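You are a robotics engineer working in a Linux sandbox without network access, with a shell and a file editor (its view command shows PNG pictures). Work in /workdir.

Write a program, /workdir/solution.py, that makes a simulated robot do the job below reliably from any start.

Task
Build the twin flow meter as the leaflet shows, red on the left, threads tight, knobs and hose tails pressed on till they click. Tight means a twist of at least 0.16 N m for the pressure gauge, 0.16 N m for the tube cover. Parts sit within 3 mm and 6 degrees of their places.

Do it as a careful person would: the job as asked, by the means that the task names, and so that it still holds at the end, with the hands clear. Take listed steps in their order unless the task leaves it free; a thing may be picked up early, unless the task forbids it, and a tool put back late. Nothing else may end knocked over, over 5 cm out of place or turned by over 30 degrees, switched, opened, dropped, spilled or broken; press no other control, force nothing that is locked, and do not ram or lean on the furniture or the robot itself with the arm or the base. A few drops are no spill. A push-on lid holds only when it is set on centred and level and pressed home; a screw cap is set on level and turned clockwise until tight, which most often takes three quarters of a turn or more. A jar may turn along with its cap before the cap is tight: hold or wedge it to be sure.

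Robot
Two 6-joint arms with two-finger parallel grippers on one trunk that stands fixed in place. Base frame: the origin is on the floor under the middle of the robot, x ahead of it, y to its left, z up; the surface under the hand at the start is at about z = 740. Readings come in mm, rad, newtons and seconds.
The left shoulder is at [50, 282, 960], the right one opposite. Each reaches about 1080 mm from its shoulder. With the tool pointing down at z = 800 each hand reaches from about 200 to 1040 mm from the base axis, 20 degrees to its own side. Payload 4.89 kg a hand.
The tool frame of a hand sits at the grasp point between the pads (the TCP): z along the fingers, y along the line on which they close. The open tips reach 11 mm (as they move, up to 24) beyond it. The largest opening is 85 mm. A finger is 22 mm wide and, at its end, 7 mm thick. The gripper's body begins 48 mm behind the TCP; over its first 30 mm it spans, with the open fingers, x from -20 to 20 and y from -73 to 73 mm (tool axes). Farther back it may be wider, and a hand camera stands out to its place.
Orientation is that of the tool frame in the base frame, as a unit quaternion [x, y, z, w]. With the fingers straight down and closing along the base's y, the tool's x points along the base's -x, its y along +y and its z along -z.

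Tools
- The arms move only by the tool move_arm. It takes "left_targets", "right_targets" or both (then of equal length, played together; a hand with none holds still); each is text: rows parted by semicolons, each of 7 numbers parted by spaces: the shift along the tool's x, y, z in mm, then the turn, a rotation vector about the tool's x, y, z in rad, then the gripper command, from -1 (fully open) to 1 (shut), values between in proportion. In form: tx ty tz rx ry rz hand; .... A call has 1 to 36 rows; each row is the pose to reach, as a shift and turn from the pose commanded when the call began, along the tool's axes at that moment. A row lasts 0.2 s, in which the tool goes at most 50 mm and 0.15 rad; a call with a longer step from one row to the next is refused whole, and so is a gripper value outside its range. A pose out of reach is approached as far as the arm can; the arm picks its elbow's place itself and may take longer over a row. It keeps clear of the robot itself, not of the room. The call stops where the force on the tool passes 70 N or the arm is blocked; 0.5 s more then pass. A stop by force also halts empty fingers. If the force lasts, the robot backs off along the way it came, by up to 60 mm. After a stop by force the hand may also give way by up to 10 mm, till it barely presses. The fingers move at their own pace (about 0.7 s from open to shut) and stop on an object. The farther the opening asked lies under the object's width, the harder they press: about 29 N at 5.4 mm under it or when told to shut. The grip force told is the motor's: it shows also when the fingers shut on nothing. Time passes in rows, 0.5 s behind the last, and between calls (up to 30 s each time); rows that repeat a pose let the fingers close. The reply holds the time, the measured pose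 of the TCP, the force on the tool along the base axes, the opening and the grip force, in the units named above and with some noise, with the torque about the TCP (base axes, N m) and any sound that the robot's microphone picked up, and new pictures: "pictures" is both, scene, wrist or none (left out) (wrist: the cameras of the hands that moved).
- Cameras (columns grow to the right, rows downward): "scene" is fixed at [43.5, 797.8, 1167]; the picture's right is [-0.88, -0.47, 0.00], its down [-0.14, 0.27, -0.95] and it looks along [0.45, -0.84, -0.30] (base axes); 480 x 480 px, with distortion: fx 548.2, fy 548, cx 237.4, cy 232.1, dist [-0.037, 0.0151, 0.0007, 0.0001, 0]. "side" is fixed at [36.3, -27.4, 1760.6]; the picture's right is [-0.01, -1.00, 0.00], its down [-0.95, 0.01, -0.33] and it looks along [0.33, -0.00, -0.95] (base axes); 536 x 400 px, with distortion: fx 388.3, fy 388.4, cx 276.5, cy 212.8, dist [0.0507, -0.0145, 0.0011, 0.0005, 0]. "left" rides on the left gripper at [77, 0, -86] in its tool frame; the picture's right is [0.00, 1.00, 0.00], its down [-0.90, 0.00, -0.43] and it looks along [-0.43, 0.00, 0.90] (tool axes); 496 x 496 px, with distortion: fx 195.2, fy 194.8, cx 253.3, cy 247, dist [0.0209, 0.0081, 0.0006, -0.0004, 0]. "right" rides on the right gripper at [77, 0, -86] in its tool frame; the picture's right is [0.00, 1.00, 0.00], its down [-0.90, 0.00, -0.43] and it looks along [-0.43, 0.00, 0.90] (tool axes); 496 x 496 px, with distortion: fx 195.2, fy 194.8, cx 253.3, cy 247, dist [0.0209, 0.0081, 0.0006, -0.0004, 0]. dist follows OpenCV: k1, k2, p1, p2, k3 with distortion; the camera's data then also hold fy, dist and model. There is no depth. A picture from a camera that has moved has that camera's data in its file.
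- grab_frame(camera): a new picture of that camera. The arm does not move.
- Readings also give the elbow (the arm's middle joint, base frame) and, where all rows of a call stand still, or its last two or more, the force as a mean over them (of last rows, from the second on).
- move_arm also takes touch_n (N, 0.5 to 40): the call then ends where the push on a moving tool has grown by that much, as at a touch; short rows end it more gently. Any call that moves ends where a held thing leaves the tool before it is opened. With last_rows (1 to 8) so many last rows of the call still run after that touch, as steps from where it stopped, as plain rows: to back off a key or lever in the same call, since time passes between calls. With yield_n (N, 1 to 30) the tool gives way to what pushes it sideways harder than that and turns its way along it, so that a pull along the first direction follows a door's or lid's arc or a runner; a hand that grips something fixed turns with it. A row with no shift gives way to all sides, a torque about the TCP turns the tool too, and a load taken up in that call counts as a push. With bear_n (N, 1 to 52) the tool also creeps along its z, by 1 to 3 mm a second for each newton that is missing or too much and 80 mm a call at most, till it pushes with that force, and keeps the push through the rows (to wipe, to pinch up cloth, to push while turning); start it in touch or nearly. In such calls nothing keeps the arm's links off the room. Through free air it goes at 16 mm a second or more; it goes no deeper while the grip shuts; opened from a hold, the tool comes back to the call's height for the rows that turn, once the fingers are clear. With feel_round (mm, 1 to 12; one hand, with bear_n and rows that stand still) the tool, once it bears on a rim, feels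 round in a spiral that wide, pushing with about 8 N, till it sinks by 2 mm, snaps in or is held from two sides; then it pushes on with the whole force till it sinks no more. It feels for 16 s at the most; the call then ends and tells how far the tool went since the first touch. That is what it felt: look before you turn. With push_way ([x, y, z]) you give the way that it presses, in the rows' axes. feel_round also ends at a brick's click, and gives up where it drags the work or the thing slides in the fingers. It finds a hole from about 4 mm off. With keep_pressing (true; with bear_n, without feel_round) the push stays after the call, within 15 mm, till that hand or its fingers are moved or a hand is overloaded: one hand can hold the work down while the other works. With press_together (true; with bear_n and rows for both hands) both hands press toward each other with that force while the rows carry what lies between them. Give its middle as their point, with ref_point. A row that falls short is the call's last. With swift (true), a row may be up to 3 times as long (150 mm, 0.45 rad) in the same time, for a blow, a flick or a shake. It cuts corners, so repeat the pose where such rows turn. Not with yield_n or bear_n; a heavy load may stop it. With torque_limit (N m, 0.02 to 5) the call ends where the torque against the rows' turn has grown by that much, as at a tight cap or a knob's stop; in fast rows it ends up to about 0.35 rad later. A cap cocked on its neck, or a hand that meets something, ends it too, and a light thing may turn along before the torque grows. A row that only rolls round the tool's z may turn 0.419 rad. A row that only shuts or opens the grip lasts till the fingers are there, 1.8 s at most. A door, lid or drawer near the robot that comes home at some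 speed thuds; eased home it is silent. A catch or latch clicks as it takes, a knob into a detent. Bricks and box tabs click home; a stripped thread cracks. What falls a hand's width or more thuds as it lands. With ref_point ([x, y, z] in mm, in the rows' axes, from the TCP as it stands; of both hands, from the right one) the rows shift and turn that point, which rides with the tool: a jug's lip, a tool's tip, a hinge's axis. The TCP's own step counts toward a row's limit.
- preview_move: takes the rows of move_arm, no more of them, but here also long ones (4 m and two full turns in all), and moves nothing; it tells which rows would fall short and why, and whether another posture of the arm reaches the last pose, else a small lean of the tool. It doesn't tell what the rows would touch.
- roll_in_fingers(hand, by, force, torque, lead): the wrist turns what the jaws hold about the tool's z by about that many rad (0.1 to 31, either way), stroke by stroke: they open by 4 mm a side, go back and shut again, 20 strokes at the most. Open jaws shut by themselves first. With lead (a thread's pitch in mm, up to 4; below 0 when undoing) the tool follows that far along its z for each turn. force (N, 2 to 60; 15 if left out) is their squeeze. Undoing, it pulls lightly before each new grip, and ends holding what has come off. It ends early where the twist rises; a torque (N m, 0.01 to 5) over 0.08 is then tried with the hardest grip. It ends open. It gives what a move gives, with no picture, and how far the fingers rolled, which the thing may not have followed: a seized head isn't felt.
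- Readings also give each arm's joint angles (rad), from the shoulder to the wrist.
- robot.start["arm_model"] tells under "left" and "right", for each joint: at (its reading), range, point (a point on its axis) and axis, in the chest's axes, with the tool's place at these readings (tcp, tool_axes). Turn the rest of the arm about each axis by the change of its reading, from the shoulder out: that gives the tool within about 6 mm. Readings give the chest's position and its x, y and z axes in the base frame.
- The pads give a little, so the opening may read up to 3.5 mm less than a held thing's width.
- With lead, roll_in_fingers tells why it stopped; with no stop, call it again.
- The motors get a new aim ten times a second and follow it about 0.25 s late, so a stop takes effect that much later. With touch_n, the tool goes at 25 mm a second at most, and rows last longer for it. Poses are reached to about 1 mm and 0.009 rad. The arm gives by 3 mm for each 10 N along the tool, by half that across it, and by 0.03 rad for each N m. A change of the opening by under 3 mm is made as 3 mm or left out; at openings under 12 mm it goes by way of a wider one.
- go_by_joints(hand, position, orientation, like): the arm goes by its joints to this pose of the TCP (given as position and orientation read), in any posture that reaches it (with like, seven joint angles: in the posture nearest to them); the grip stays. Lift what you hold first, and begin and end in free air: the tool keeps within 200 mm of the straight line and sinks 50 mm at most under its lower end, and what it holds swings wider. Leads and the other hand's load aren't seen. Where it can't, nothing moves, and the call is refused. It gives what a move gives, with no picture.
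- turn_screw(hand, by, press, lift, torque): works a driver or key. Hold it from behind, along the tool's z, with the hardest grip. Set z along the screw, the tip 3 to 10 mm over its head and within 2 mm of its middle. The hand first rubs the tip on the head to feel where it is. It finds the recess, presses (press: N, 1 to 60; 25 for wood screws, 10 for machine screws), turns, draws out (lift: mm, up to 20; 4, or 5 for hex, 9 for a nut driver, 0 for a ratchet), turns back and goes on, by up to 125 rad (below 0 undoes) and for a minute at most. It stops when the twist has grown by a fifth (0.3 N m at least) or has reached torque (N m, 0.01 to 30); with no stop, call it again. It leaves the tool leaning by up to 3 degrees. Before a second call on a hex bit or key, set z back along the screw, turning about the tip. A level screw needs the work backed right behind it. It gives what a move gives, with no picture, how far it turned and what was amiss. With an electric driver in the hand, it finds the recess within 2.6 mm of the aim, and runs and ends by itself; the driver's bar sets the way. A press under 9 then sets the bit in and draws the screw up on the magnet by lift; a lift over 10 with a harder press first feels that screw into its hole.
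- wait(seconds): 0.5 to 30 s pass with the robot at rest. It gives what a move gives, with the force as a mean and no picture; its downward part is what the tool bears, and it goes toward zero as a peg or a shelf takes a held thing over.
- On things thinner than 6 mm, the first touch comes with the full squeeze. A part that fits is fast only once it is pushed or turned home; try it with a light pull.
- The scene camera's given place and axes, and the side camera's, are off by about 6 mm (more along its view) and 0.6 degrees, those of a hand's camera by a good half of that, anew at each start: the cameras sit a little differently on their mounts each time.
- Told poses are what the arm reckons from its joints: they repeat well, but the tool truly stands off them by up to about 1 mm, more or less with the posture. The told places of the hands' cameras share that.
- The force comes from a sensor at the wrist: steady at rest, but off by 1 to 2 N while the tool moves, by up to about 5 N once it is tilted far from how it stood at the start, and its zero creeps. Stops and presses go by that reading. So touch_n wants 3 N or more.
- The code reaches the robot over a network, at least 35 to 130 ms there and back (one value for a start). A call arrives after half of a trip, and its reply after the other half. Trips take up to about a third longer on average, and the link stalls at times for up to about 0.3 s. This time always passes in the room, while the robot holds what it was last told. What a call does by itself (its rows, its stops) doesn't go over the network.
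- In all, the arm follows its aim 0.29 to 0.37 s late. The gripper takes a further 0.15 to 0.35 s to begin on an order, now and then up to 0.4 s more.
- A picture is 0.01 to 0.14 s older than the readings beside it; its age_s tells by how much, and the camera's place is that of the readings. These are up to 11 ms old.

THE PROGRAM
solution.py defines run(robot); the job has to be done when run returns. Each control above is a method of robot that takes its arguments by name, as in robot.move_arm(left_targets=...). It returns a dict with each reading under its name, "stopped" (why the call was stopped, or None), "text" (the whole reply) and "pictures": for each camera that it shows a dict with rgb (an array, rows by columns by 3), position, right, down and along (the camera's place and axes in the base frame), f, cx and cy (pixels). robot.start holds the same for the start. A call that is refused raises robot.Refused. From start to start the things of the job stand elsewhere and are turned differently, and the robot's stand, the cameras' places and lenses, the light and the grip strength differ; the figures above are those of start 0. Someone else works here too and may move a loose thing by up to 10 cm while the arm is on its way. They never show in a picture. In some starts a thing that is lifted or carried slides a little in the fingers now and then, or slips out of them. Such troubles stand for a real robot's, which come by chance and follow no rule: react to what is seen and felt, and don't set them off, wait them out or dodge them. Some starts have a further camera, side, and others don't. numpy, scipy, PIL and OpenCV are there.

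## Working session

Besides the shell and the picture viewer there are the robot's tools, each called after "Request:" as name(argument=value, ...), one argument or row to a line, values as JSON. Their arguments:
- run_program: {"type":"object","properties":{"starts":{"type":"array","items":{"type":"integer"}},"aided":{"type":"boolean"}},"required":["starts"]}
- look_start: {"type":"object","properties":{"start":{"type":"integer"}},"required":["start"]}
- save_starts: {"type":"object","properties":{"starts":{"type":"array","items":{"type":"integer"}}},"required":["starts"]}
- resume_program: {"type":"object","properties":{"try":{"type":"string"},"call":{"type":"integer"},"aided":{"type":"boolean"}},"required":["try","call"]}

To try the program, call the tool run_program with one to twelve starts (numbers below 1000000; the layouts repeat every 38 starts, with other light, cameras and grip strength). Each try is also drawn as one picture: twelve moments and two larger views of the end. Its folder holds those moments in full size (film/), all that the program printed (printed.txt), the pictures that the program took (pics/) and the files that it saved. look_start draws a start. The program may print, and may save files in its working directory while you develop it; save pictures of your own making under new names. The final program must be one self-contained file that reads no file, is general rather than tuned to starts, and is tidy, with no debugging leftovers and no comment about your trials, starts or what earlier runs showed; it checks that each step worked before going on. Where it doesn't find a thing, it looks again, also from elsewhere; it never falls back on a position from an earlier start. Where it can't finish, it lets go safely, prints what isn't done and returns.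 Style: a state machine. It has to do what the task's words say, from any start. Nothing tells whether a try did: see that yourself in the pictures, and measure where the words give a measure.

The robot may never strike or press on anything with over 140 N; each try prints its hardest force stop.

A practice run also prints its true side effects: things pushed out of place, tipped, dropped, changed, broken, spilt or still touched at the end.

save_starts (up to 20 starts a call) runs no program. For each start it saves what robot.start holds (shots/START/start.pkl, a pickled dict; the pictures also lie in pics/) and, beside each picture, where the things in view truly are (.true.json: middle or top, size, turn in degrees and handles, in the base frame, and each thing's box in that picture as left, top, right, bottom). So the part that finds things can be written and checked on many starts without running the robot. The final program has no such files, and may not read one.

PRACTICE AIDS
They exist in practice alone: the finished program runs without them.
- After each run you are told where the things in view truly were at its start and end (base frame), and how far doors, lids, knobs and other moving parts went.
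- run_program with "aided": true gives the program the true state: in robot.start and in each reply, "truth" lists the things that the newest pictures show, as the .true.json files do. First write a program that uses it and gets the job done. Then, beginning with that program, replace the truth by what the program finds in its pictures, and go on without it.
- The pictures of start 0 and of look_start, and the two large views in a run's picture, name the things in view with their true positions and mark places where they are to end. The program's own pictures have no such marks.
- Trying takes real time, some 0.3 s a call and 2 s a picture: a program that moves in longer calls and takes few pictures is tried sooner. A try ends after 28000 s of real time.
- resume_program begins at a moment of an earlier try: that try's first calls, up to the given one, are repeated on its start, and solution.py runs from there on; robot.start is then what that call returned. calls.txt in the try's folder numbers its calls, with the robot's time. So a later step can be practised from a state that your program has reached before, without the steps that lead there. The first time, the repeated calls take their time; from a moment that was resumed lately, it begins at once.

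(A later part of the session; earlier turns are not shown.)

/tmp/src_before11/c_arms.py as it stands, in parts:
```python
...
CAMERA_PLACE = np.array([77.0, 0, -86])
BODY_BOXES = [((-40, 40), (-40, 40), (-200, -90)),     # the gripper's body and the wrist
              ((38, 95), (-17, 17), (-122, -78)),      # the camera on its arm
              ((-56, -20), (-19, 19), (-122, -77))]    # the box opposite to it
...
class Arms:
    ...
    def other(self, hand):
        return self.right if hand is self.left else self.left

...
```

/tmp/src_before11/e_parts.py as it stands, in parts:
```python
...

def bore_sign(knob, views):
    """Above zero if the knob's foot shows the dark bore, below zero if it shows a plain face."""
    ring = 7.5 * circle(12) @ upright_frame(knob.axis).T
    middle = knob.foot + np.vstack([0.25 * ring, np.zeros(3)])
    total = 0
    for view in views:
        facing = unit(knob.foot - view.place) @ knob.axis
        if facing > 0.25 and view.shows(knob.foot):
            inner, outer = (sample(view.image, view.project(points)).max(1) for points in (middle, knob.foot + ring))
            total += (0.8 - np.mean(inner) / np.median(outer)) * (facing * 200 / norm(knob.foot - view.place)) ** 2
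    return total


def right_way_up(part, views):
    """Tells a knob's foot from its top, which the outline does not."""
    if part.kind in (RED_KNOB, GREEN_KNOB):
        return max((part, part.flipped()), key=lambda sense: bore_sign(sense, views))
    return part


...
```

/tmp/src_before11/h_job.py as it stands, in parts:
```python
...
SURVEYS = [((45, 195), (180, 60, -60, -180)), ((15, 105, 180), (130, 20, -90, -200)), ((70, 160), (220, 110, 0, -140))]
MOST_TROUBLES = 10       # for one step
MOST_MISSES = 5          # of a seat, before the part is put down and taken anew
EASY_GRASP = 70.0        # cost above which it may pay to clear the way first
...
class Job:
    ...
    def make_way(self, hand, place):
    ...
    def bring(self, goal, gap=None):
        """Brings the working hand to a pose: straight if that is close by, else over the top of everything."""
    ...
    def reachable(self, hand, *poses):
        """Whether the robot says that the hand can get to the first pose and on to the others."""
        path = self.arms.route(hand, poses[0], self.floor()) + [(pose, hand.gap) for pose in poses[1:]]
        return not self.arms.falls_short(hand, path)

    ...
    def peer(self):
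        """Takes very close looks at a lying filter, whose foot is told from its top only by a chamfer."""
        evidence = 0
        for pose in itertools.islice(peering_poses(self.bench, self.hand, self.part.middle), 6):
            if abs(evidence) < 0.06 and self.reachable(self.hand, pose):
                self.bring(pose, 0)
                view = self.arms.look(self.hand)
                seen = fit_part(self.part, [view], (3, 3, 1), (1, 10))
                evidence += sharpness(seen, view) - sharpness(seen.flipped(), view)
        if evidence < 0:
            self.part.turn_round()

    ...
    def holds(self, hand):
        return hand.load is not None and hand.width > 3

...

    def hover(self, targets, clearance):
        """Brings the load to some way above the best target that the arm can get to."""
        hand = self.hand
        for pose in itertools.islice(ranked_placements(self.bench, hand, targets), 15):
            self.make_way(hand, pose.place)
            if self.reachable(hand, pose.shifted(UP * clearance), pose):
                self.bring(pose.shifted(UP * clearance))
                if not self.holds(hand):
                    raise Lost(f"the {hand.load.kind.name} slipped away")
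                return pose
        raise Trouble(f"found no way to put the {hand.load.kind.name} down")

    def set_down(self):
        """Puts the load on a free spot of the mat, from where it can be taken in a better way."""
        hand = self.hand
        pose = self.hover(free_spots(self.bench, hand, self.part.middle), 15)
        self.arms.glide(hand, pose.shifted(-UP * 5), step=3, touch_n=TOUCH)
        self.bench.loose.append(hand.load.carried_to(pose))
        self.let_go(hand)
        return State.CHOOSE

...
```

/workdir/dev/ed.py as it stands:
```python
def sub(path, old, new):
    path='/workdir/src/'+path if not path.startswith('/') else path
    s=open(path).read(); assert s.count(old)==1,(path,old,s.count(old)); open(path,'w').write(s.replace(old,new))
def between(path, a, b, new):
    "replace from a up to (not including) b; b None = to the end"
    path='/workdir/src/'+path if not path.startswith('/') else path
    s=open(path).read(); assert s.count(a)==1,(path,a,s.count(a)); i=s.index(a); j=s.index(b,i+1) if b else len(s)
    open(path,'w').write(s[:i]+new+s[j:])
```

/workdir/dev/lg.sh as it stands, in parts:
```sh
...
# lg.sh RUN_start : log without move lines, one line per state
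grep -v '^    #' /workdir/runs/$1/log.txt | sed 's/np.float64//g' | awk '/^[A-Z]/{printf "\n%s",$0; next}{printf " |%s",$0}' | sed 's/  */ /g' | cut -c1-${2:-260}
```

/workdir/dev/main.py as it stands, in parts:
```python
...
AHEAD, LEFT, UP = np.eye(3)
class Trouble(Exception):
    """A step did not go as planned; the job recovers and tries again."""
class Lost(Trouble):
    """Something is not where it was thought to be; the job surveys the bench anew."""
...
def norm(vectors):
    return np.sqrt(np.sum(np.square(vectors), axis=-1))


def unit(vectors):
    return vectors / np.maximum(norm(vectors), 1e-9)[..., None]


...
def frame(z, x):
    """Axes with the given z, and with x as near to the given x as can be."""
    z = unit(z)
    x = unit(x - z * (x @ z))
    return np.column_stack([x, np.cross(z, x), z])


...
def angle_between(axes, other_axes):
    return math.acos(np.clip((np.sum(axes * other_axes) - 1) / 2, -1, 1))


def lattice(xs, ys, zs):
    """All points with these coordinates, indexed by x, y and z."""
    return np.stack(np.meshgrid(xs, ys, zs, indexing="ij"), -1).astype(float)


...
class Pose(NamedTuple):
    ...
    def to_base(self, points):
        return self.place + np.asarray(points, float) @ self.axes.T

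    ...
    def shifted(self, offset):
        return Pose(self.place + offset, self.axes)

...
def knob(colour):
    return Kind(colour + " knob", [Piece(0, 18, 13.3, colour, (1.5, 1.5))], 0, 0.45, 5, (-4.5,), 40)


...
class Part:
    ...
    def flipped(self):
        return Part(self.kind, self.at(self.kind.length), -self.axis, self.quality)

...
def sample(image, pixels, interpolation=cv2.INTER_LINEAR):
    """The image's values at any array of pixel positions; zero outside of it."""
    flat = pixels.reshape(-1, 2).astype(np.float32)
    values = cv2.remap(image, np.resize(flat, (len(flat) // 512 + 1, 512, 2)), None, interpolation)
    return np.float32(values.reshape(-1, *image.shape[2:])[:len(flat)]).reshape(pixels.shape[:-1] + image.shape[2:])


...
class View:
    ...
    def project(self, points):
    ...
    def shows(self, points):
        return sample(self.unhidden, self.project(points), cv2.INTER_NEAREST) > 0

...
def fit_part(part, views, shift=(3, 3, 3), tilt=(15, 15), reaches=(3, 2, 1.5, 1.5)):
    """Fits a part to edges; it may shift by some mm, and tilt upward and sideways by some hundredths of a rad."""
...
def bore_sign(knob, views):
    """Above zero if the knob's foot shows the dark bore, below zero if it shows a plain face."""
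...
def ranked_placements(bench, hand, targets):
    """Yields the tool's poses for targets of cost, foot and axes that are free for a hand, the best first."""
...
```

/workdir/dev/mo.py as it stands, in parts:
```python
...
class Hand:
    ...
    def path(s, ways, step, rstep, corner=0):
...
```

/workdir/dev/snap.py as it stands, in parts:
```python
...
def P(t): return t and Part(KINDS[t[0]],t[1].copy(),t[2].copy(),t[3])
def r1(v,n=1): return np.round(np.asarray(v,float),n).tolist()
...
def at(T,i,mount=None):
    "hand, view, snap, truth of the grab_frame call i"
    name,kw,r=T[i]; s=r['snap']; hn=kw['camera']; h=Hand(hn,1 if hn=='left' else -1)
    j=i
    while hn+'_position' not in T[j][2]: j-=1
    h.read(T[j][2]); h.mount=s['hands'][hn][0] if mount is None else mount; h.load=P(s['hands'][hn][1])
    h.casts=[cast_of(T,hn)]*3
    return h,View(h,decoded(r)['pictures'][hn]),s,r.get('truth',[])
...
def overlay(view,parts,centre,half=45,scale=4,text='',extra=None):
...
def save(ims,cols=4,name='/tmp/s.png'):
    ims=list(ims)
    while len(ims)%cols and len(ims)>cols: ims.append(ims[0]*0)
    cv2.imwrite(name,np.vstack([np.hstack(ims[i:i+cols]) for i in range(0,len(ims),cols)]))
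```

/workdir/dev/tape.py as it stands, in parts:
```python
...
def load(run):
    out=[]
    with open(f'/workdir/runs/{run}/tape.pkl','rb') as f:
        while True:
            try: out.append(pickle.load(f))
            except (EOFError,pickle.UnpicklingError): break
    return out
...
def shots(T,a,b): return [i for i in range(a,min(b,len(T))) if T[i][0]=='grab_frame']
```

```bash
cd /workdir; cat dev/snap.py dev/tape.py; head -12 runs/025_start283/log.txt | cut -c1-100; grep -n found runs/025_start283/log.txt | sed 's/np.float64//g' | cut -c1-900 | head -3
```

```text
"""Rebuild views / parts from a tape's snapshots with the present program."""
import sys; sys.path.insert(0,'/workdir/dev')
from tape import *
import main as M
from main import *
KINDS={k.name:k for k in (RED_KNOB,GREEN_KNOB,RED_FLOAT,GREEN_FLOAT,FILTER,TAIL,GAUGE,TUBE,COVER)}
TN={'pressure gauge':GAUGE,'tube cover':COVER,'red valve knob':RED_KNOB,'green valve knob':GREEN_KNOB,'flow tube':TUBE,'hose tail':TAIL,'sintered filter':FILTER,'red float':RED_FLOAT,'green float':GREEN_FLOAT}
def P(t): return t and Part(KINDS[t[0]],t[1].copy(),t[2].copy(),t[3])
def r1(v,n=1): return np.round(np.asarray(v,float),n).tolist()
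_C={}
def cast_of(T,hn):
    key=(T[0][2]['left_position'][0],T[0][2]['right_position'][0],len(T),hn)
    if key not in _C:
        h=Hand(hn,1 if hn=='left' else -1)
        for i in [i for i in range(len(T)) if T[i][0]=='grab_frame' and T[i][1]['camera']==hn][:14]:
            j=i
            while hn+'_position' not in T[j][2]: j-=1
            h.read(T[j][2]); View(h,decoded(T[i][2])['pictures'][hn])
        _C[key]=np.median(h.casts,0)
    return _C[key]
def at(T,i,mount=None):
    "hand, view, snap, truth of the grab_frame call i"
    name,kw,r=T[i]; s=r['snap']; hn=kw['camera']; h=Hand(hn,1 if hn=='left' else -1)
    j=i
    while hn+'_position' not in T[j][2]: j-=1
    h.read(T[j][2]); h.mount=s['hands'][hn][0] if mount is None else mount; h.load=P(s['hands'][hn][1])
    h.casts=[cast_of(T,hn)]*3
    return h,View(h,decoded(r)['pictures'][hn]),s,r.get('truth',[])
def bench_of(s):
    b=Bench(block_pose(s['block']),Pose(*s['mat'])); b.loose=[P(p) for p in s['loose']]; b.mounted=[st.part(st.home) for st in STEPS[:s['step']]]; return b
def true_of(p,truth):
    L=[t for t in truth if TN.get(t['name']) is p.kind]
    return min(L,key=lambda t:norm(p.middle-t['centre'])) if L else None
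def overlay(view,parts,centre,half=45,scale=4,text='',extra=None):
    c=view.project(np.array(centre,float)); x0,y0=np.round(c-half).astype(int)
    im=cv2.warpAffine(np.clip(view.image,0,255).astype(np.uint8),np.float32([[scale,0,-x0*scale+(scale-1)/2],[0,scale,-y0*scale+(scale-1)/2]]),(2*half*scale,)*2,flags=cv2.INTER_CUBIC)[:,:,::-1].copy()
    def dot(px,col):
        for u,v in px: cv2.circle(im,(int((u-x0)*scale+(scale-1)/2),int((v-y0)*scale+(scale-1)/2)),1,col,-1)
    for p,col in zip(parts,((255,0,255),(0,255,255),(255,255,0))):
        o=part_outline(p,view); dot(view.project(o.points[o.weights>0.05]),col)
    if extra is not None: dot(view.project(extra),(0,0,255))
    cv2.putText(im,text,(3,14),0,.45,(255,255,255),1); return im
def save(ims,cols=4,name='/tmp/s.png'):
    ims=list(ims)
    while len(ims)%cols and len(ims)>cols: ims.append(ims[0]*0)
    cv2.imwrite(name,np.vstack([np.hstack(ims[i:i+cols]) for i in range(0,len(ims),cols)]))
"""Load a run's tape: list of (name, kwargs, reply) with pictures decoded lazily."""
import pickle, cv2, numpy as np, sys
sys.path.insert(0,'/workdir/dev')
def load(run):
    out=[]
    with open(f'/workdir/runs/{run}/tape.pkl','rb') as f:
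        while True:
            try: out.append(pickle.load(f))
            except (EOFError,pickle.UnpicklingError): break
    return out
def rgb(p):
    im=cv2.imdecode(p['rgb'],1); full=np.zeros((496,496,3),np.uint8); full[:len(im)]=im; return full
def decoded(r):
    r=dict(r); r['pictures']={k:dict(p,rgb=rgb(p)) for k,p in (r.get('pictures') or {}).items()}; return r
def sheet(run, calls, name='/tmp/s.png', crop=None, scale=1, cols=3):
    T=load(run) if isinstance(run,str) else run; ims=[]
    for c in calls:
        for p in T[c][2]['pictures'].values():
            im=rgb(p)[:376,:,::-1]
            if crop: im=im[crop[1]:crop[3],crop[0]:crop[2]]
            im=cv2.resize(im,None,fx=scale,fy=scale,interpolation=cv2.INTER_CUBIC).copy(); cv2.putText(im,str(c),(3,14),0,.5,(255,0,255),1); ims.append(im)
    while len(ims)%cols and len(ims)>cols: ims.append(ims[0]*0)
    cv2.imwrite(name,np.vstack([np.hstack(ims[i:i+cols]) for i in range(0,len(ims),cols)]))
def shots(T,a,b): return [i for i in range(a,min(b,len(T))) if T[i][0]=='grab_frame']
FIND_BLOCK left red knob #0 t0 pic0 
    #1 1.6 l4 [429.9, 149.1, 1049.6] w85.3 F[0.0, -0.0, 0.0] Tz0.00 
    #1 1.6 r4 [429.9, -149.9, 1050.3] w85.3 F[0.0, 0.0, 0.0] Tz-0.01 
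SURVEY left red knob #3 t2 pic2 
    #4 3.3 l3 [511.9, 278.3, 946.2] w85.3 F[0.0, 0.0, -0.0] Tz0.00 
    #4 3.3 r3 [511.9, -22.8, 945.8] w85.3 F[0.0, 0.0, -0.0] Tz-0.01 
    #7 5.0 l3 [511.8, 156.4, 945.8] w85.3 F[0.0, -0.0, 0.0] Tz0.00 
    #7 5.0 r3 [511.1, -143.7, 946.2] w85.3 F[0.0, 1.0, 0.0] Tz-0.01 
    #10 6.5 l3 [511.7, 37.1, 946.2] w85.3 F[0.0, 0.0, 0.0] Tz0.00 
    #10 6.5 r3 [511.9, -261.9, 946.4] w85.3 F[-0.0, 1.0, 0.0] Tz-0.01 
    #13 8.1 l3 [512.0, -82.6, 945.5] w85.3 F[0.0, 0.0, 0.0] Tz0.01 
    #13 8.1 r3 [511.7, -382.5, 945.6] w85.3 F[-0.0, 0.0, -0.0] Tz0.00 
35:  block [468.6, -49.0, 785.7, 0.1] found [('gauge', [118.0, -41.0, -15.0], 0, 0.75), ('tube cover', [60.0, 216.0, -17.0], 93, 0.58), ('tube cover', [120.0, -175.0, 16.0], 0, 0.44), ('red knob', [-79.0, -66.0, -27.0], 0, 0.84), ('green knob', [-105.0, 108.0, -33.0], 90, 0.82), ('flow tube', [128.0, -110.0, 7.0], 0, 0.73), ('flow tube', [128.0, 110.0, 7.0], 0, 0.69), ('hose tail', [60.0, 143.0, -11.0], 0, 0.6), ('hose tail', [93.0, -108.0, -27.0], 90, 0.68), ('filter', [-32.0, -153.0, -27.0], 0, 0.61), ('red float', [41.0, -166.0, -27.0], 0, 0.65), ('green float', [146.0, 231.0, -27.0], 0, 0.82)]
257:  TROUBLE found no way to put the green knob down
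276:  TROUBLE found no way to put the green knob down
```

```bash
cd /workdir; export OMP_NUM_THREADS=1 OPENBLAS_NUM_THREADS=1; cat > /tmp/a.py <<'E'
import sys; sys.path.insert(0,'/workdir/dev')
from snap import *
T=load('025_start283')
ims=[]
for i in shots(T,71,101)+shots(T,175,184)+shots(T,190,199):
    h,v,s,_=at(T,i); p=P(s['part'])
    print(i,h.name,r1(p.middle),r1(p.axis,2),'bore',round(bore_sign(p,[v]),3),'flipped',round(bore_sign(p.flipped(),[v]),3), 'facing',round(float(unit(p.foot-v.place)@p.axis),2))
    ims.append(overlay(v,[],p.middle,half=36,scale=4,text=str(i),extra=p.foot[None]))
save(ims)
E
python3 /tmp/a.py; sed -n '/^CHOOSE right green knob #219/,$p' runs/025_start283/log.txt | cut -c1-200
```

```text
74 right [363.6, 59.3, 753.0] [-1.0, -0.0, 0.0] bore 0 flipped 0 facing -0.25
77 right [363.6, 59.3, 753.0] [-1.0, -0.0, 0.0] bore 0 flipped 0 facing -0.26
79 right [363.6, 59.3, 753.0] [-1.0, -0.0, 0.0] bore 0 flipped -0.06 facing -0.53
94 left [458.6, 116.0, 763.0] [-0.5, 0.87, -0.0] bore 0 flipped 0 facing 0.18
97 left [458.6, 116.0, 763.0] [-0.5, 0.87, -0.0] bore 0 flipped 0 facing 0.18
99 left [458.6, 116.0, 763.0] [-0.5, 0.87, -0.0] bore -0.018 flipped 0 facing 0.49
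178 right [568.6, 6.0, 758.7] [0.0, -0.0, 1.0] bore 0 flipped 0.266 facing -0.93
181 right [568.6, 6.0, 758.7] [0.0, -0.0, 1.0] bore 0 flipped 0.3 facing -0.94
183 right [568.6, 6.0, 758.7] [0.0, -0.0, 1.0] bore 0 flipped 0.667 facing -0.88
193 left [567.3, 6.4, 758.7] [-0.0, -0.0, -1.0] bore 0.249 flipped 0 facing 0.92
196 left [567.3, 6.4, 758.7] [-0.0, -0.0, -1.0] bore 0.296 flipped 0 facing 0.93
198 left [567.3, 6.4, 758.7] [-0.0, -0.0, -1.0] bore 0.718 flipped 0 facing 0.95
CHOOSE right green knob #219 t370 pic47 left
    #220 381.9 l8 [598.7, 600.1, 999.9] w35.9 F[-0.0, -0.0, -0.0] Tz-0.03 
  chose right MOVE c94 tilt45 w27+10 [100.0, 55.0, -27.0]
INSPECT right green knob #221 t382 pic47 right
    #223 384.3 r7 [617.2, -50.1, 899.3] w36.7 F[0.0, 1.0, 0.0] Tz-0.01 
    #226 385.8 r3 [496.0, 19.1, 900.4] w36.7 F[0.0, 1.0, -0.0] Tz0.01 
    #228 388.3 r7 [590.2, 43.6, 802.0] w36.7 F[-0.0, 0.0, 0.0] Tz0.04 
  seen q0.85 no truth MOVE c89 tilt45 w27+10
PICK right green knob #230 t388 pic50 right
    #231 390.2 r1 [589.7, 43.9, 802.1] w36.7 F[-0.0, 1.0, -0.0] Tz0.06 
    #232 391.5 r8 [587.6, 40.6, 797.7] w36.7 F[-0.0, 0.0, 1.0] Tz0.04 {'touch_n': 4.0} stopped in row 4 (right hand): touch
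  TROUBLE the fingers met something on the way in
RECOVER right green knob #232 t392 pic50 right
    #234 395.6 r9 [587.9, 41.3, 898.8] w36.7 F[-0.0, 0.0, -1.0] Tz0.03 
CHOOSE right green knob #234 t396 pic50 right
  chose right MOVE c97 tilt30 w27+10 [99.0, 55.0, -27.0]
INSPECT right green knob #235 t396 pic50 right
    #237 407.1 r5 [640.0, 19.1, 899.9] w36.7 F[0.0, 1.0, -0.0] Tz-0.01 
    #240 408.6 r3 [519.5, -49.6, 899.1] w36.7 F[0.0, 1.0, -0.0] Tz0.00 
    #242 410.7 r6 [582.7, -21.1, 809.9] w36.7 F[-1.0, 1.0, 0.0] Tz-0.03 
  seen q0.83 no truth MOVE c95 tilt30 w27+10
PICK right green knob #244 t411 pic53 right
    #245 413.2 r1 [582.7, -20.2, 811.1] w36.7 F[-1.0, 0.0, -0.0] Tz-0.07 
    #246 415.4 r7 [574.4, -5.6, 780.9] w36.7 F[-1.0, 1.0, 0.0] Tz-0.04 {'touch_n': 4.0}
    #247 416.9 r1 [574.3, -5.7, 780.9] w26.7 F[-0.0, 0.0, 0.0] Tz-0.03 
    #248 418.2 r3 [574.0, -5.9, 812.0] w26.7 F[-0.0, 1.0, -1.0] Tz-0.05 
SET_DOWN right green knob #248 t418 pic53 right
    #249 preview: ght hand would fall short: row 19 (row 19: the arm would meet the robot's body; short by 10.0 mm and 0.0 rad; no clear posture reaches the last pose from here; it does with the tool 
    #250 preview: ght hand would fall short: row 14, 15, 16, 17, 18 (row 14: the arm would meet the other arm; short by 37.0 mm and 0.017 rad; another posture of the arm reaches the last pose)
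    #251 preview: ght hand would fall short: row 19 (row 19: the arm would meet the robot's body; short by 9.0 mm and 0.0 rad; no clear posture reaches the last pose from here; it does with the tool t
    #252 preview: ght hand would fall short: row 14, 15, 16, 17, 18 (row 14: the arm would meet the other arm; short by 31.0 mm and 0.0 rad; another posture of the arm reaches the last pose)
    #253 preview: ght hand would fall short: row 19 (row 19: the arm would meet the robot's body; short by 13.0 mm and 0.0 rad; no clear posture reaches the last pose from here; it does with the tool 
    #254 preview: ght hand would fall short: row 19 (row 19: the arm would meet the robot's body; short by 12.0 mm and 0.0 rad; no clear posture reaches the last pose from here; it does with the tool 
    #255 preview: ght hand would fall short: row 12, 13, 14, 15, 16, 17, 18 (row 12: the arm would meet the other arm; short by 6.0 mm and 0.052 rad; no clear posture reaches the last pose from here; 
    #256 preview: ght hand would fall short: row 14, 15, 16, 17, 18 (row 14: the arm would meet the other arm; short by 37.0 mm and 0.017 rad; another posture of the arm reaches the last pose)
    #257 preview: ght hand would fall short: row 19 (row 19: the arm would meet the robot's body; short by 14.0 mm and 0.0 rad; no clear posture reaches the last pose from here; it does with the tool 
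    #258 preview: ght hand would fall short: row 12, 13, 14, 15, 16, 17, 18 (row 12: the arm would meet the other arm; short by 9.0 mm and 0.07 rad; no clear posture reaches the last pose from here; i
    #259 preview: ght hand would fall short: row 19 (row 19: the arm would meet the robot's body; short by 13.0 mm and 0.0 rad; no clear posture reaches the last pose from here; it does with the tool 
    #260 preview: ght hand would fall short: row 12, 13, 14, 15, 16, 17, 18 (row 12: the arm would meet the other arm; short by 6.0 mm and 0.052 rad; no clear posture reaches the last pose from here; 
    #261 preview: ght hand would fall short: row 19 (row 19: the arm would meet the robot's body; short by 12.0 mm and 0.0 rad; no clear posture reaches the last pose from here; it does with the tool 
    #262 preview: ght hand would fall short: row 12, 13, 14, 15, 16, 17, 18 (row 12: the arm would meet the other arm; short by 12.0 mm and 0.087 rad; no clear posture reaches the last pose from here;
    #263 preview: ght hand would fall short: row 19 (row 19: the arm would meet the robot's body; short by 11.0 mm and 0.0 rad; no clear posture reaches the last pose from here; it does with the tool 
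  TROUBLE found no way to put the green knob down
RECOVER right green knob #263 t418 pic53 right
    #265 423.6 r8 [573.7, -6.1, 905.5] w26.7 F[-1.0, 1.0, -0.0] Tz-0.05 
SET_DOWN right green knob #265 t424 pic53 right
    #266 preview: ght hand would fall short: row 15 (row 15: the arm would meet the robot's body; short by 10.0 mm and 0.0 rad; no clear posture reaches the last pose from here; it does with the tool 
    #267 preview: ght hand would fall short: row 10, 11, 12, 13, 14 (row 10: the arm would meet the other arm; short by 37.0 mm and 0.017 rad; another posture of the arm reaches the last pose)
    #268 preview: ght hand would fall short: row 15 (row 15: the arm would meet the robot's body; short by 9.0 mm and 0.0 rad; no clear posture reaches the last pose from here; it does with the tool t
    #269 preview: ght hand would fall short: row 10, 11, 12, 13, 14 (row 10: the arm would meet the other arm; short by 30.0 mm and 0.0 rad; another posture of the arm reaches the last pose)
    #270 preview: ght hand would fall short: row 15 (row 15: the arm would meet the robot's body; short by 12.0 mm and 0.0 rad; no clear posture reaches the last pose from here; it does with the tool 
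    #271 preview: ght hand would fall short: row 15 (row 15: the arm would meet the robot's body; short by 11.0 mm and 0.0 rad; no clear posture reaches the last pose from here; it does with the tool 
    #272 preview: ght hand would fall short: row 8, 9, 10, 11, 12, 13, 14 (row 8: the arm would meet the other arm; short by 5.0 mm and 0.035 rad; no clear posture reaches the last pose from here; it 
    #273 preview: ght hand would fall short: row 10, 11, 12, 13, 14 (row 10: the arm would meet the other arm; short by 37.0 mm and 0.017 rad; another posture of the arm reaches the last pose)
    #274 preview: ght hand would fall short: row 15 (row 15: the arm would meet the robot's body; short by 13.0 mm and 0.0 rad; no clear posture reaches the last pose from here; it does with the tool 
    #275 preview: ght hand would fall short: row 8, 9, 10, 11, 12, 13, 14 (row 8: the arm would meet the other arm; short by 9.0 mm and 0.07 rad; no clear posture reaches the last pose from here; it d
    #276 preview: ght hand would fall short: row 15 (row 15: the arm would meet the robot's body; short by 12.0 mm and 0.0 rad; no clear posture reaches the last pose from here; it does with the tool 
    #277 preview: ght hand would fall short: row 8, 9, 10, 11, 12, 13, 14 (row 8: the arm would meet the other arm; short by 6.0 mm and 0.052 rad; no clear posture reaches the last pose from here; it 
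    #278 preview: ght hand would fall short: row 15 (row 15: the arm would meet the robot's body; short by 12.0 mm and 0.0 rad; no clear posture reaches the last pose from here; it does with the tool 
    #279 preview: ght hand would fall short: row 8, 9, 10, 11, 12, 13, 14 (row 8: the arm would meet the other arm; short by 12.0 mm and 0.087 rad; no clear posture reaches the last pose from here; it
    #280 preview: ght hand would fall short: row 15 (row 15: the arm would meet the robot's body; short by 11.0 mm and 0.0 rad; no clear posture reaches the last pose from here; it does with the tool 
  TROUBLE found no way to put the green knob down
GIVE_UP right green knob #280 t424 pic53 right
    #281 preview: ght hand would fall short: row 15 (row 15: the arm would meet the robot's body; short by 10.0 mm and 0.0 rad; no clear posture reaches the last pose from here; it does with the tool 
    #282 preview: ght hand would fall short: row 10, 11, 12, 13, 14 (row 10: the arm would meet the other arm; short by 37.0 mm and 0.017 rad; another posture of the arm reaches the last pose)
    #283 preview: ght hand would fall short: row 15 (row 15: the arm would meet the robot's body; short by 9.0 mm and 0.0 rad; no clear posture reaches the last pose from here; it does with the tool t
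    #284 preview: ght hand would fall short: row 10, 11, 12, 13, 14 (row 10: the arm would meet the other arm; short by 30.0 mm and 0.0 rad; another posture of the arm reaches the last pose)
    #285 preview: ght hand would fall short: row 15 (row 15: the arm would meet the robot's body; short by 12.0 mm and 0.0 rad; no clear posture reaches the last pose from here; it does with the tool 
    #286 preview: ght hand would fall short: row 15 (row 15: the arm would meet the robot's body; short by 11.0 mm and 0.0 rad; no clear posture reaches the last pose from here; it does with the tool 
    #287 preview: ght hand would fall short: row 8, 9, 10, 11, 12, 13, 14 (row 8: the arm would meet the other arm; short by 5.0 mm and 0.035 rad; no clear posture reaches the last pose from here; it 
    #288 preview: ght hand would fall short: row 10, 11, 12, 13, 14 (row 10: the arm would meet the other arm; short by 37.0 mm and 0.017 rad; another posture of the arm reaches the last pose)
    #289 preview: ght hand would fall short: row 15 (row 15: the arm would meet the robot's body; short by 13.0 mm and 0.0 rad; no clear posture reaches the last pose from here; it does with the tool 
    #290 preview: ght hand would fall short: row 8, 9, 10, 11, 12, 13, 14 (row 8: the arm would meet the other arm; short by 9.0 mm and 0.07 rad; no clear posture reaches the last pose from here; it d
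    #291 preview: ght hand would fall short: row 15 (row 15: the arm would meet the robot's body; short by 12.0 mm and 0.0 rad; no clear posture reaches the last pose from here; it does with the tool 
    #292 preview: ght hand would fall short: row 8, 9, 10, 11, 12, 13, 14 (row 8: the arm would meet the other arm; short by 6.0 mm and 0.052 rad; no clear posture reaches the last pose from here; it 
    #293 preview: ght hand would fall short: row 15 (row 15: the arm would meet the robot's body; short by 12.0 mm and 0.0 rad; no clear posture reaches the last pose from here; it does with the tool 
    #294 preview: ght hand would fall short: row 8, 9, 10, 11, 12, 13, 14 (row 8: the arm would meet the other arm; short by 12.0 mm and 0.087 rad; no clear posture reaches the last pose from here; it
    #295 preview: ght hand would fall short: row 15 (row 15: the arm would meet the robot's body; short by 11.0 mm and 0.0 rad; no clear posture reaches the last pose from here; it does with the tool 
  TROUBLE found no way to put the green knob down
FINISH right green knob #295 t424 pic53 right
    #296 427.8 l3 [598.8, 449.9, 1020.2] w35.9 F[-0.0, 0.0, 0.0] Tz0.02 
    #297 430.9 r12 [598.8, -449.8, 1019.2] w26.7 F[0.0, 1.0, -0.0] Tz-0.01 
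END t431 left to do 11
```

View /tmp/s.png

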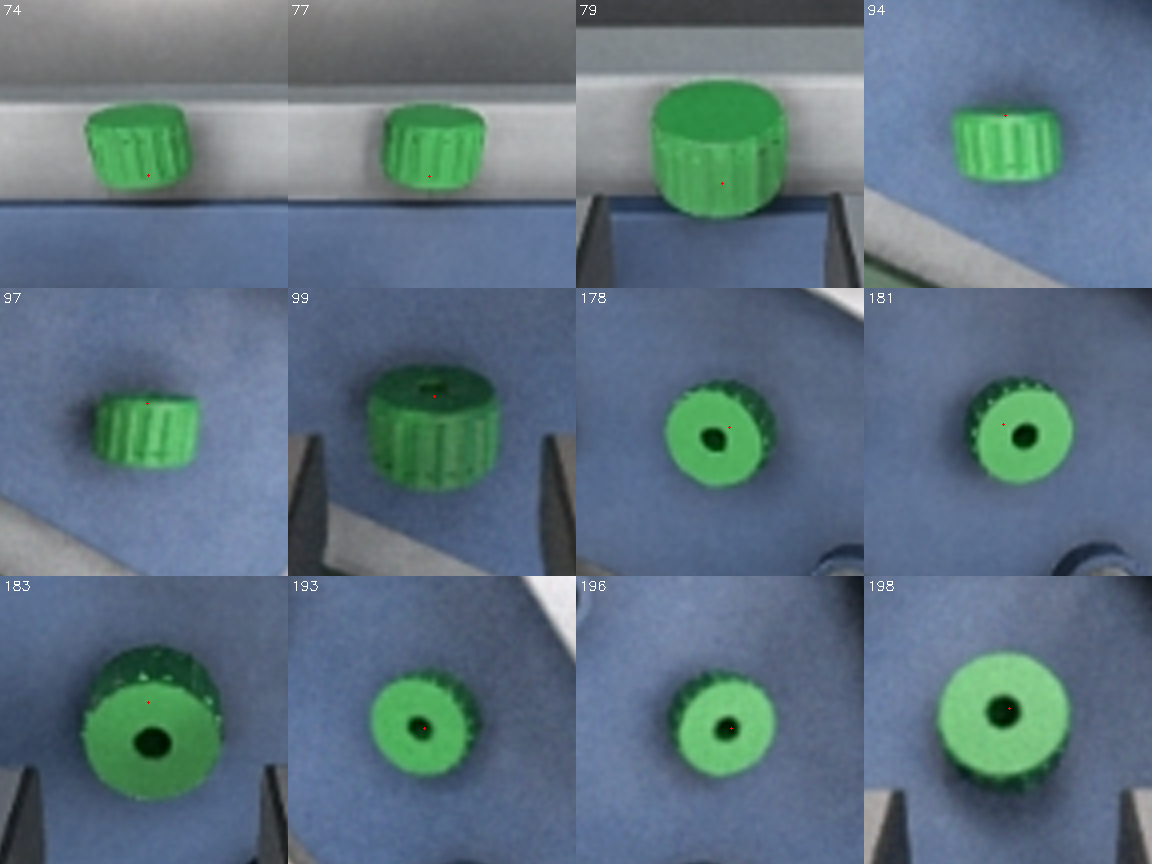

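```bash
cd /workdir; export OMP_NUM_THREADS=1 OPENBLAS_NUM_THREADS=1
ls -d runs/*/ | wc -l; du -sh runs; ls runs | cut -d_ -f1 | uniq -c | tr '\n' ' '
cat > dev/t_bore.py <<'E'
"""Collect face patches of knobs (rectified) from all tapes' INSPECT views."""
import sys,glob,os,pickle; sys.path.insert(0,'/workdir/dev')
from snap import *
out=[]
g=np.arange(-12,12.1,0.5); U,V=np.meshgrid(g,g)
for run in sorted(os.listdir('runs')):
    if int(run[:3])<17 or not os.path.exists(f'runs/{run}/tape.pkl'): continue
    T=load(run); groups=[]
    for i,(n,kw,r) in enumerate(T):
        s=r.get('snap') if n=='grab_frame' else None
        if s and s['state']=='INSPECT' and s['part'] and 'knob' in s['part'][0]:
            key=tuple(s['part'][1])
            if not groups or groups[-1][0]!=key: groups.append((key,[]))
            groups[-1][1].append(i)
    for key,idx in groups:
        try:
            L=[at(T,i) for i in idx]
        except Exception as e: continue
        views=[l[1] for l in L]; p=fit_part(P(L[0][2]['part']),views)
        if p.quality<0.5: continue
        for i,v in zip(idx,views):
            for q in (p,p.flipped()):
                facing=unit(q.foot-v.place)@q.axis
                if facing>0.2 and v.shows(q.foot):
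                    ax=frame(q.axis,v.place-q.foot)
                    pts=q.foot+U[...,None]*ax[:,1]+V[...,None]*ax[:,0]
                    out.append(dict(run=run,i=i,facing=float(facing),dist=float(norm(q.foot-v.place)),lean=q.lean,patch=sample(v.image,v.project(pts)),old=float(bore_sign(q,[v]))))
    del T
pickle.dump(out,open('/tmp/bore.pkl','wb')); print(len(out))
E
time python3 dev/t_bore.py
```

```text
136
9.7G	runs
      1 003       1 004       1 005       6 006       1 007       3 008       3 009       4 010      12 011       4 012       8 013      10 014       1 015      10 016      10 017       1 018      10 019       6 020       8 021       8 022       8 023      10 024      10 025 428
real	0m47.398s
user	0m44.201s
sys	0m3.175s
```

```bash
cd /workdir; export OMP_NUM_THREADS=1 OPENBLAS_NUM_THREADS=1; df -h . | tail -1; cat > /tmp/b.py <<'E'
import pickle,numpy as np,cv2
D=[d for d in pickle.load(open('/tmp/bore.pkl','rb')) if 50<d['lean']<130]
print(len(D))
g=np.arange(-12,12.1,0.5); U,V=np.meshgrid(g,g); R=np.hypot(U,V)
for d in D:
    b=d['patch'].max(2)
    m=cv2.blur(b,(7,7))
    d['ratio']=m[R<4].min()/np.median(b[R<8])
    d['oldr']=0.8-d['old']/((d['facing']*200/d['dist'])**2) if d['old'] else np.nan
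D.sort(key=lambda d:d['ratio'])
ims=[]
for d in D:
    im=cv2.resize(np.uint8(np.clip(d['patch'],0,255))[:,:,::-1],(80,80)).copy()
    cv2.putText(im,'%.2f %.2f'%(d['ratio'],d['oldr']),(1,10),0,.35,(255,255,255),1); cv2.putText(im,'f%.2f'%d['facing'],(1,77),0,.35,(255,255,255),1); ims.append(im)
while len(ims)%14: ims.append(ims[0]*0)
cv2.imwrite('/tmp/s.png',np.vstack([np.hstack(ims[i:i+14]) for i in range(0,len(ims),14)]))
E
python3 /tmp/b.py
```

```text
/dev/vda        252G   12G   70G  15% /
33
```

View /tmp/s.png

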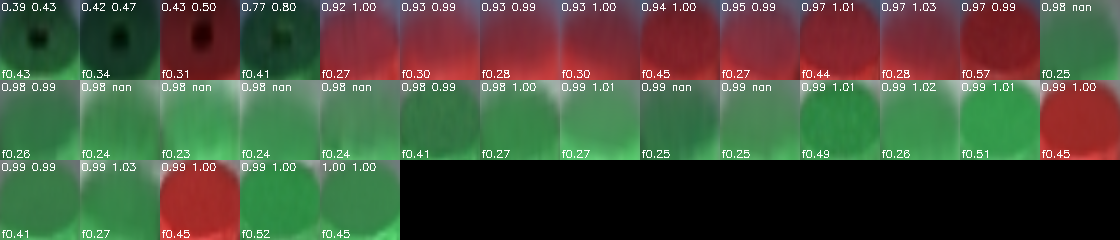

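```bash
cd /workdir; export OMP_NUM_THREADS=1 OPENBLAS_NUM_THREADS=1; cat > /tmp/b.py <<'E'
import pickle,numpy as np,cv2
D=pickle.load(open('/tmp/bore.pkl','rb'))
g=np.arange(-12,12.1,0.5)
ix=lambda v:int(round((v+12)*2))
for d in D:
    b=d['patch'].max(2)
    rows=[]
    for v in (-3,-1.5,0,1.5,3):
        mid=np.mean([b[ix(v+dv),ix(u)] for u in (-1.5,0,1.5) for dv in (-1,0,1)]); side=np.mean([b[ix(v+dv),ix(u)] for u in (-7.5,-6.5,-5.5,5.5,6.5,7.5) for dv in (-1,0,1)])
        rows.append(abs(1-mid/side))
    d['m']=max(rows)
for name,sel in (('lying',lambda d:50<d['lean']<130),('rest',lambda d:not 50<d['lean']<130)):
    L=sorted((d['m'],d['facing']) for d in D if sel(d))
    print(name,len(L),[ (round(a,3),round(b,2)) for a,b in L if a>0.03], np.percentile([a for a,b in L],[50,75]))
E
python3 /tmp/b.py | sed 's/np.float32//g'
```

```text
lying 33 [((0.031), 0.57), ((0.032), 0.3), ((0.033), 0.28), ((0.042), 0.27), ((0.255), 0.41), ((0.565), 0.31), ((0.571), 0.34), ((0.632), 0.43)] [0.01522362 0.02499998]
rest 395 [((0.031), 0.83), ((0.031), 0.84), ((0.031), 0.83), ((0.032), 0.82), ((0.032), 0.83), ((0.032), 0.82), ((0.032), 0.82), ((0.034), 0.75), ((0.035), 0.81), ((0.035), 0.83), ((0.036), 0.83), ((0.037), 0.82), ((0.038), 0.76), ((0.039), 0.83), ((0.04), 0.9), ((0.041), 0.81), ((0.041), 0.85), ((0.044), 0.9), ((0.051), 0.88), ((0.051), 0.84), ((0.051), 0.85), ((0.054), 0.88), ((0.059), 0.87), ((0.215), 0.21), ((0.706), 0.91), ((0.719), 0.9), ((0.72), 0.9), ((0.729), 0.92), ((0.735), 0.92), ((0.789), 0.92), ((0.792), 0.94), ((0.794), 0.92), ((0.799), 0.92), ((0.806), 0.82), ((0.81), 0.93), ((0.814), 0.92), ((0.825), 0.96), ((0.849), 0.94), ((0.861), 0.89), ((0.888), 1.0)] [0.00999033 0.01668301]
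```

```bash
cd /workdir; for r in runs/0{17,19,24,25}_*; do s=$(grep -h '^  sharp' $r/log.txt | awk '{printf "%s ",$2}'); [ -n "$s" ] && echo "$r $s"; done; echo; for r in runs/0{16,17,19,2[0-5]}_*; do n=$(grep -h 'did not go in' $r/log.txt | sort | uniq -c | awk '$1>1' | tr '\n' ';'); [ -n "$n" ] && echo "$r $n"; done; cat dev/ed.py; cat dev/t_choose.py; cat dev/x_slip.py
```

```text
runs/017_start198 0.121 0.036 
runs/017_start204 0.132 0.029 
runs/017_start222 -0.022 0.127 0.149 0.017 
runs/019_start236 0.034 0.124 
runs/019_start237 0.115 0.033 
runs/019_start242 0.137 0.086 0.121 0.029 
runs/024_start274 0.014 0.136 
runs/024_start275 0.012 0.138 
runs/025_start280 0.110 0.109 0.139 0.039 

runs/025_start283       5   TROUBLE the right green knob did not go in;
def sub(path, old, new):
    path='/workdir/src/'+path if not path.startswith('/') else path
    s=open(path).read(); assert s.count(old)==1,(path,old,s.count(old)); open(path,'w').write(s.replace(old,new))
def between(path, a, b, new):
    "replace from a up to (not including) b; b None = to the end"
    path='/workdir/src/'+path if not path.startswith('/') else path
    s=open(path).read(); assert s.count(a)==1,(path,a,s.count(a)); i=s.index(a); j=s.index(b,i+1) if b else len(s)
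    open(path,'w').write(s[:i]+new+s[j:])
"""offers / obstacles for every step of a taped layout, as if earlier steps were done"""
import sys,time; sys.path.insert(0,'/workdir/dev')
from surveys import *
class R: pass
def plan(run):
    V,b,things=survey(run); b.map_clutter(V); T=load(run); r=R(); r.start=T[0][2]; job=Job(r); job.bench=b; job.middle=b.mat.to_base((-40,0,36)); out=[]
    for st in STEPS:
        job.steps=STEPS[STEPS.index(st):]; t=time.time()
        for k in range(3):
            parts=[p for p in b.loose if p.kind is st.kind]; offers=job.offers(b,parts); cost=offers[0].cost if offers else math.inf
            ob=job.obstacles(parts,cost) if cost>EASY_GRASP else []
            if ob: out.append('[clear %s %.0f for %.0f]'%(ob[0].part.kind.name,ob[0].cost,cost)); b.loose.remove(ob[0].part); moved=ob[0].part; h=ob[0].hand; g=next(job.free_grasps(b,h,moved)); h.load=moved.held_in(g.pose); h.width=g.width; sp=min(free_spots(b,h,moved.middle),key=lambda s:s[0]); h.load=None; b.loose.append(Part(moved.kind,sp[1],sp[2][:,2])); continue
            break
        if offers:
            g=next(job.free_grasps(b,offers[0].hand,offers[0].part)); b.loose.remove(offers[0].part)
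            if cost>45: out.append('%s %s c%.0f t%.0f'%(st,g.purpose.name,cost,degrees_between(g.pose.axes[:,2],-UP)))
        else: out.append('%s NONE'%(st,))
        b.mounted.append(st.part(st.home))
    print(run,int(run.split('start')[1])%38,'; '.join(out),flush=True)
for run in sys.argv[1:]: plan(run)


# ---- harness: lets go of the load in mid-carry on some steps; skips steps whose part is gone
def SETUP(job):
    arms=job.arms; say=arms.robot.say; travel=arms.travel
    rng=np.random.default_rng(int(abs(arms.left.pose.place[0]*10+arms.right.pose.place[0]*1000)))
    chosen=set(rng.choice(12,4,replace=False,p=np.array([2,2,3,3,1,3,2,2,1,1,2,2])/24).tolist()); say('HARNESS steps',sorted(chosen))
    def slipping(routes):
        index=len(STEPS)-len(job.steps)
        for hand,path in routes.items():
            if hand.load and len(routes)==1 and index in chosen and len(path)>4 and rng.random()<0.7:
                ok=[k for k in range(1,len(path)-1) if job.bench.mat.to_local(path[k+1][0].place)[0]>-50]
                if not ok: continue
                k=ok[rng.integers(len(ok))]; chosen.discard(index); w=hand.width; load=hand.load
                say('  DROP',load.kind.name,_r(job.bench.mat.to_local(load.carried_to(path[k+1][0]).middle),0),'lean %.0f'%load.carried_to(path[k+1][0]).lean)
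                arms.play({hand:path[:k]+[(path[k][0],w+14),(path[k+1][0],w+14)]+[(path[k+1][0],w+14)]*2},swift=True)
                arms.grip(hand,0)
                raise Lost('harness let go')
        travel(routes)
    arms.travel=slipping
    choose=job.choose; fails=[0]
    def choosing():
        try:
            r=choose()
            if r is State.INSPECT: fails[0]=0
            return r
        except Lost:
            fails[0]+=1
            if fails[0]>=2:
                fails[0]=0; s=job.steps.pop(0); say('  SKIP',s); job.progress=Progress()
                if s.kind is TUBE: job.steps=[t for t in job.steps if t.y!=s.y]
            raise
    job.choose=choosing
    press=job.press
    def pressing():
        if rng.random()<0.5: say('  HARNESS no press'); return State.RELEASE
        return press()
    job.press=pressinggrep: runs/020_start13/log.txt: No such file or directory
grep: runs/020_start21/log.txt: No such file or directory
grep: runs/020_start23/log.txt: No such file or directory
grep: runs/020_start26/log.txt: No such file or directory
grep: runs/020_start33/log.txt: No such file or directory
grep: runs/020_start5/log.txt: No such file or directory
```

```bash
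cd /workdir; export OMP_NUM_THREADS=1 OPENBLAS_NUM_THREADS=1; cat > /tmp/e.py <<'E'
import sys; sys.path.insert(0,'dev')
from ed import *
between('e_parts.py','def bore_sign(','def right_way_up','''def bore_sign(knob, views):
    """Above zero if the middle of the knob's foot stands out as the bore does, below zero if the face is plain."""
    total = 0
    for view in views:
        facing = unit(knob.foot - view.place) @ knob.axis
        if facing > 0.25 and view.shows(knob.foot):
            face = Pose(knob.foot, frame(knob.axis, view.place - knob.foot))
            strips = (face.to_base(lattice(np.linspace(-3, 3, 5), ys, [0])) for ys in ((-1.5, 0, 1.5), (-7, -6, 6, 7)))
            middle, sides = (sample(view.image, view.project(strip)).max(-1).mean((1, 2)) + 1 for strip in strips)
            contrast = min(abs(1 - middle / sides).max(), 0.3)
            total += (contrast - 0.11) * (facing * 200 / norm(knob.foot - view.place)) ** 2
    return total


''')
sub('c_arms.py','''BODY_BOXES = [((-40, 40), (-40, 40), (-200, -90)),     # the gripper's body and the wrist
''','''BODY_BOXES = [((-20, 20), (-30, 30), (-95, -48)),      # the palm
              ((-40, 40), (-40, 40), (-290, -90)),     # the gripper's body and the wrist
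''')
between('h_job.py','    def hover(self, targets','    def set_down','''    def hover(self, targets, clearance):
        """Brings the load to some way above the best target that the arm can get to."""
        hand, barred = self.hand, []
        for pose in ranked_placements(self.bench, hand, targets):
            if any(norm(pose.place - other.place) < 80 and angle_between(pose.axes, other.axes) < 0.2 for other in barred):
                continue
            self.make_way(hand, pose.place)
            if self.reachable(hand, pose.shifted(UP * clearance), pose):
                self.bring(pose.shifted(UP * clearance))
                if not self.holds(hand):
                    raise Lost(f"the {hand.load.kind.name} slipped away")
                return pose
            barred.append(pose)
        raise Trouble(f"found no way to put the {hand.load.kind.name} down")

''')
sub('h_job.py','MOST_TROUBLES = 10 ','MOST_TROUBLES = 14 ')
sub('h_job.py','MOST_MISSES = 5 ','MOST_MISSES = 4 ')
sub('h_job.py','abs(evidence) < 0.06','abs(evidence) < 0.15')
E
python3 /tmp/e.py; bash dev/build.sh; python3 /tmp/a.py; cat /tmp/lay.txt | head -50 | tr '\n' ' '; cat dev/surveys.py dev/resurvey.py dev/x_resume.py
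```

```text
74 right [363.6, 59.3, 753.0] [-1.0, -0.0, 0.0] bore 0 flipped 0 facing -0.25
77 right [363.6, 59.3, 753.0] [-1.0, -0.0, 0.0] bore 0 flipped 0 facing -0.26
79 right [363.6, 59.3, 753.0] [-1.0, -0.0, 0.0] bore 0 flipped -0.028 facing -0.53
94 left [458.6, 116.0, 763.0] [-0.5, 0.87, -0.0] bore 0 flipped 0 facing 0.18
97 left [458.6, 116.0, 763.0] [-0.5, 0.87, -0.0] bore 0 flipped 0 facing 0.18
99 left [458.6, 116.0, 763.0] [-0.5, 0.87, -0.0] bore 0.058 flipped 0 facing 0.49
178 right [568.6, 6.0, 758.7] [0.0, -0.0, 1.0] bore 0 flipped 0.113 facing -0.93
181 right [568.6, 6.0, 758.7] [0.0, -0.0, 1.0] bore 0 flipped 0.119 facing -0.94
183 right [568.6, 6.0, 758.7] [0.0, -0.0, 1.0] bore 0 flipped 0.229 facing -0.88
193 left [567.3, 6.4, 758.7] [-0.0, -0.0, -1.0] bore 0.114 flipped 0 facing 0.92
196 left [567.3, 6.4, 758.7] [-0.0, -0.0, -1.0] bore 0.117 flipped 0 facing 0.93
198 left [567.3, 6.4, 758.7] [-0.0, -0.0, -1.0] bore 0.258 flipped 0 facing 0.95
022_start1 021_start2 022_start3 021_start5 022_start6 019_start236 019_start237 022_start10 017_start201 021_start12 022_start13 019_start242 021_start16 022_start17 014_start94 014_start95 021_start20 022_start21 021_start22 014_start99 019_start252 019_start253 022_start26 019_start255 016_start180 021_start29 016_start182 019_start259 017_start222 021_start33 016_start186 019_start263 019_start264 019_start265"""first survey of a taped run -> views, bench, all true things"""
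import sys,os,glob; sys.path.insert(0,'/workdir/dev')
from snap import *
def survey(run):
    T=load(run); S=shots(T,0,99999); k=next(i for i in S if T[i][2]['snap']['block'] is not None and T[i][2]['snap']['state']!='CALIBRATE')
    s=T[k][2]['snap']; hands={}; V=[]; things={}
    for i in S:
        if i>=k: break
        hn=T[i][1]['camera']; h,v,_,tr=at(T,i,s['hands'][hn][0]); v.hand=hands.setdefault(hn,h); V.append(v)
        for t in tr: things[t['name'],tuple(t['centre'])]=t
    return V,bench_of(s),list(things.values())
def picture(b,things,text):
    im=cv2.applyColorMap(np.uint8(np.clip(b.clutter*2.4,0,255)),cv2.COLORMAP_INFERNO); im=cv2.resize(im,None,fx=2,fy=2,interpolation=cv2.INTER_NEAREST)
    im=np.pad(im,((24,4),(0,0),(0,0)))
    for t in things:
        if 'leaflet' in t['name'] or 'switch' in t['name'] or 'block' in t['name']: continue
        c=(b.mat.to_local(np.array(t['centre']))-b.mat.to_local(b.cells[0,0]))/1.5+1; own=t['name'] in TN
        cv2.circle(im,(int(c[1]),int(c[0])+24),int(max(t['size'][:2])/3),(255,120,0) if own else (0,255,0),1)
        if not own: cv2.putText(im,'%d'%(t['foot_top_z'][1]-750),(int(c[1])-8,int(c[0])+24-int(max(t['size'][:2])/3)-2),0,.33,(255,255,255),1)
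    cv2.putText(im,text,(300,12),0,.45,(255,255,255),1); return im
if __name__=='__main__':
    ims=[]
    for run in sys.argv[1:]:
        V,b,things=survey(run); b.map_clutter(V); ims.append(picture(b,things,run))
    save(ims,2)
"""a later survey of a taped run (the one that ends at MAP #call) -> views, bench, truth, wanted"""
import sys; sys.path.insert(0,'/workdir/dev')
from surveys import *
_F={}
def survey_at(run,call):
    T=load(run); S=[]
    for i in shots(T,0,call+1)[::-1]:
        if T[i][2]['snap']['state'] not in ('SURVEY','FIND_BLOCK'): break
        S.insert(0,i)
    hands={}; V=[]; things={}
    for i in S:
        h,v,s,tr=at(T,i); v.hand=hands.setdefault(h.name,h); V.append(v)
        for t in tr: things[t['name'],tuple(t['centre'])]=t
    b=bench_of(s)
    if run not in _F: _F.clear(); _F[run]=survey(run)[0]
    b.first_views=_F[run]
    return V,b,list(things.values()),[st.kind for st in STEPS[s['step']:]]
def maps(run):
    import re
    return [int(m) for m in re.findall(r'^MAP.*#(\d+)',open(f'/workdir/runs/{run}/log.txt').read(),re.M)][1:]

def _restore(job,run,call,state,hand=None,**progress):
    "dev only: take up the state of a taped run at a call"
    snap=None; mounts={}
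    with open(f'/workdir/runs/{run}/tape.pkl','rb') as f:
        for i in range(call+1):
            name,kw,r=_pickle.load(f)
            if 'snap' in r:
                snap=r['snap']
                if i<60:
                    h=getattr(job.arms,kw['camera']); im=cv2.imdecode(r['pictures'][h.name]['rgb'],1); h.casts.append(colour_cast(np.float32(im[:200]).reshape(-1,3)[::7]))
    K={k.name:k for k in _NAMES.values()}; P=lambda t:t and Part(K[t[0]],t[1].copy(),t[2].copy(),t[3])
    b=job.bench=Bench(block_pose(snap['block']),Pose(*snap['mat'])); b.loose=[P(p) for p in snap['loose']]
    job.middle=b.mat.to_base((-40,0,BLOCK_HEIGHT)); job.steps=list(STEPS[snap['step']:]); job.lost=False; job.part=P(snap['part'])
    for k,v in progress.items(): setattr(job.progress,k,v)
    b.mounted=[s.part(s.home) for s in STEPS[:snap['step']+job.progress.entered]]
    for h in job.arms.hands:
        h.mount=snap['hands'][h.name][0]; h.load=P(snap['hands'][h.name][1]); h.gap=0 if h.load else h.width
    job.hand=hand and getattr(job.arms,hand)
    first=job.find_block
    def once():
        job.find_block=first
        return state() if callable(state) else state
    job.find_block=once
```

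```bash
cd /workdir; export OMP_NUM_THREADS=1 OPENBLAS_NUM_THREADS=1; (ls runs | grep -E '^02[45]_'; tr ' ' '\n' < /tmp/lay.txt | awk -F'start' '$2!="" && ($2%38)>=20') > /tmp/lay.txt.new; mv /tmp/lay.txt.new /tmp/lay.txt; wc -l /tmp/lay.txt; time (cat /tmp/lay.txt | xargs -P2 -n5 python3 dev/t_choose.py > /tmp/choose_new.txt 2>&1); sort -k2 -n /tmp/choose_new.txt | cut -c1-330
```

```text
38 /tmp/lay.txt
Still running in the background as job /tmp/bash_jobs.1000/dc57ef0c5d7a (pid 13988).
```

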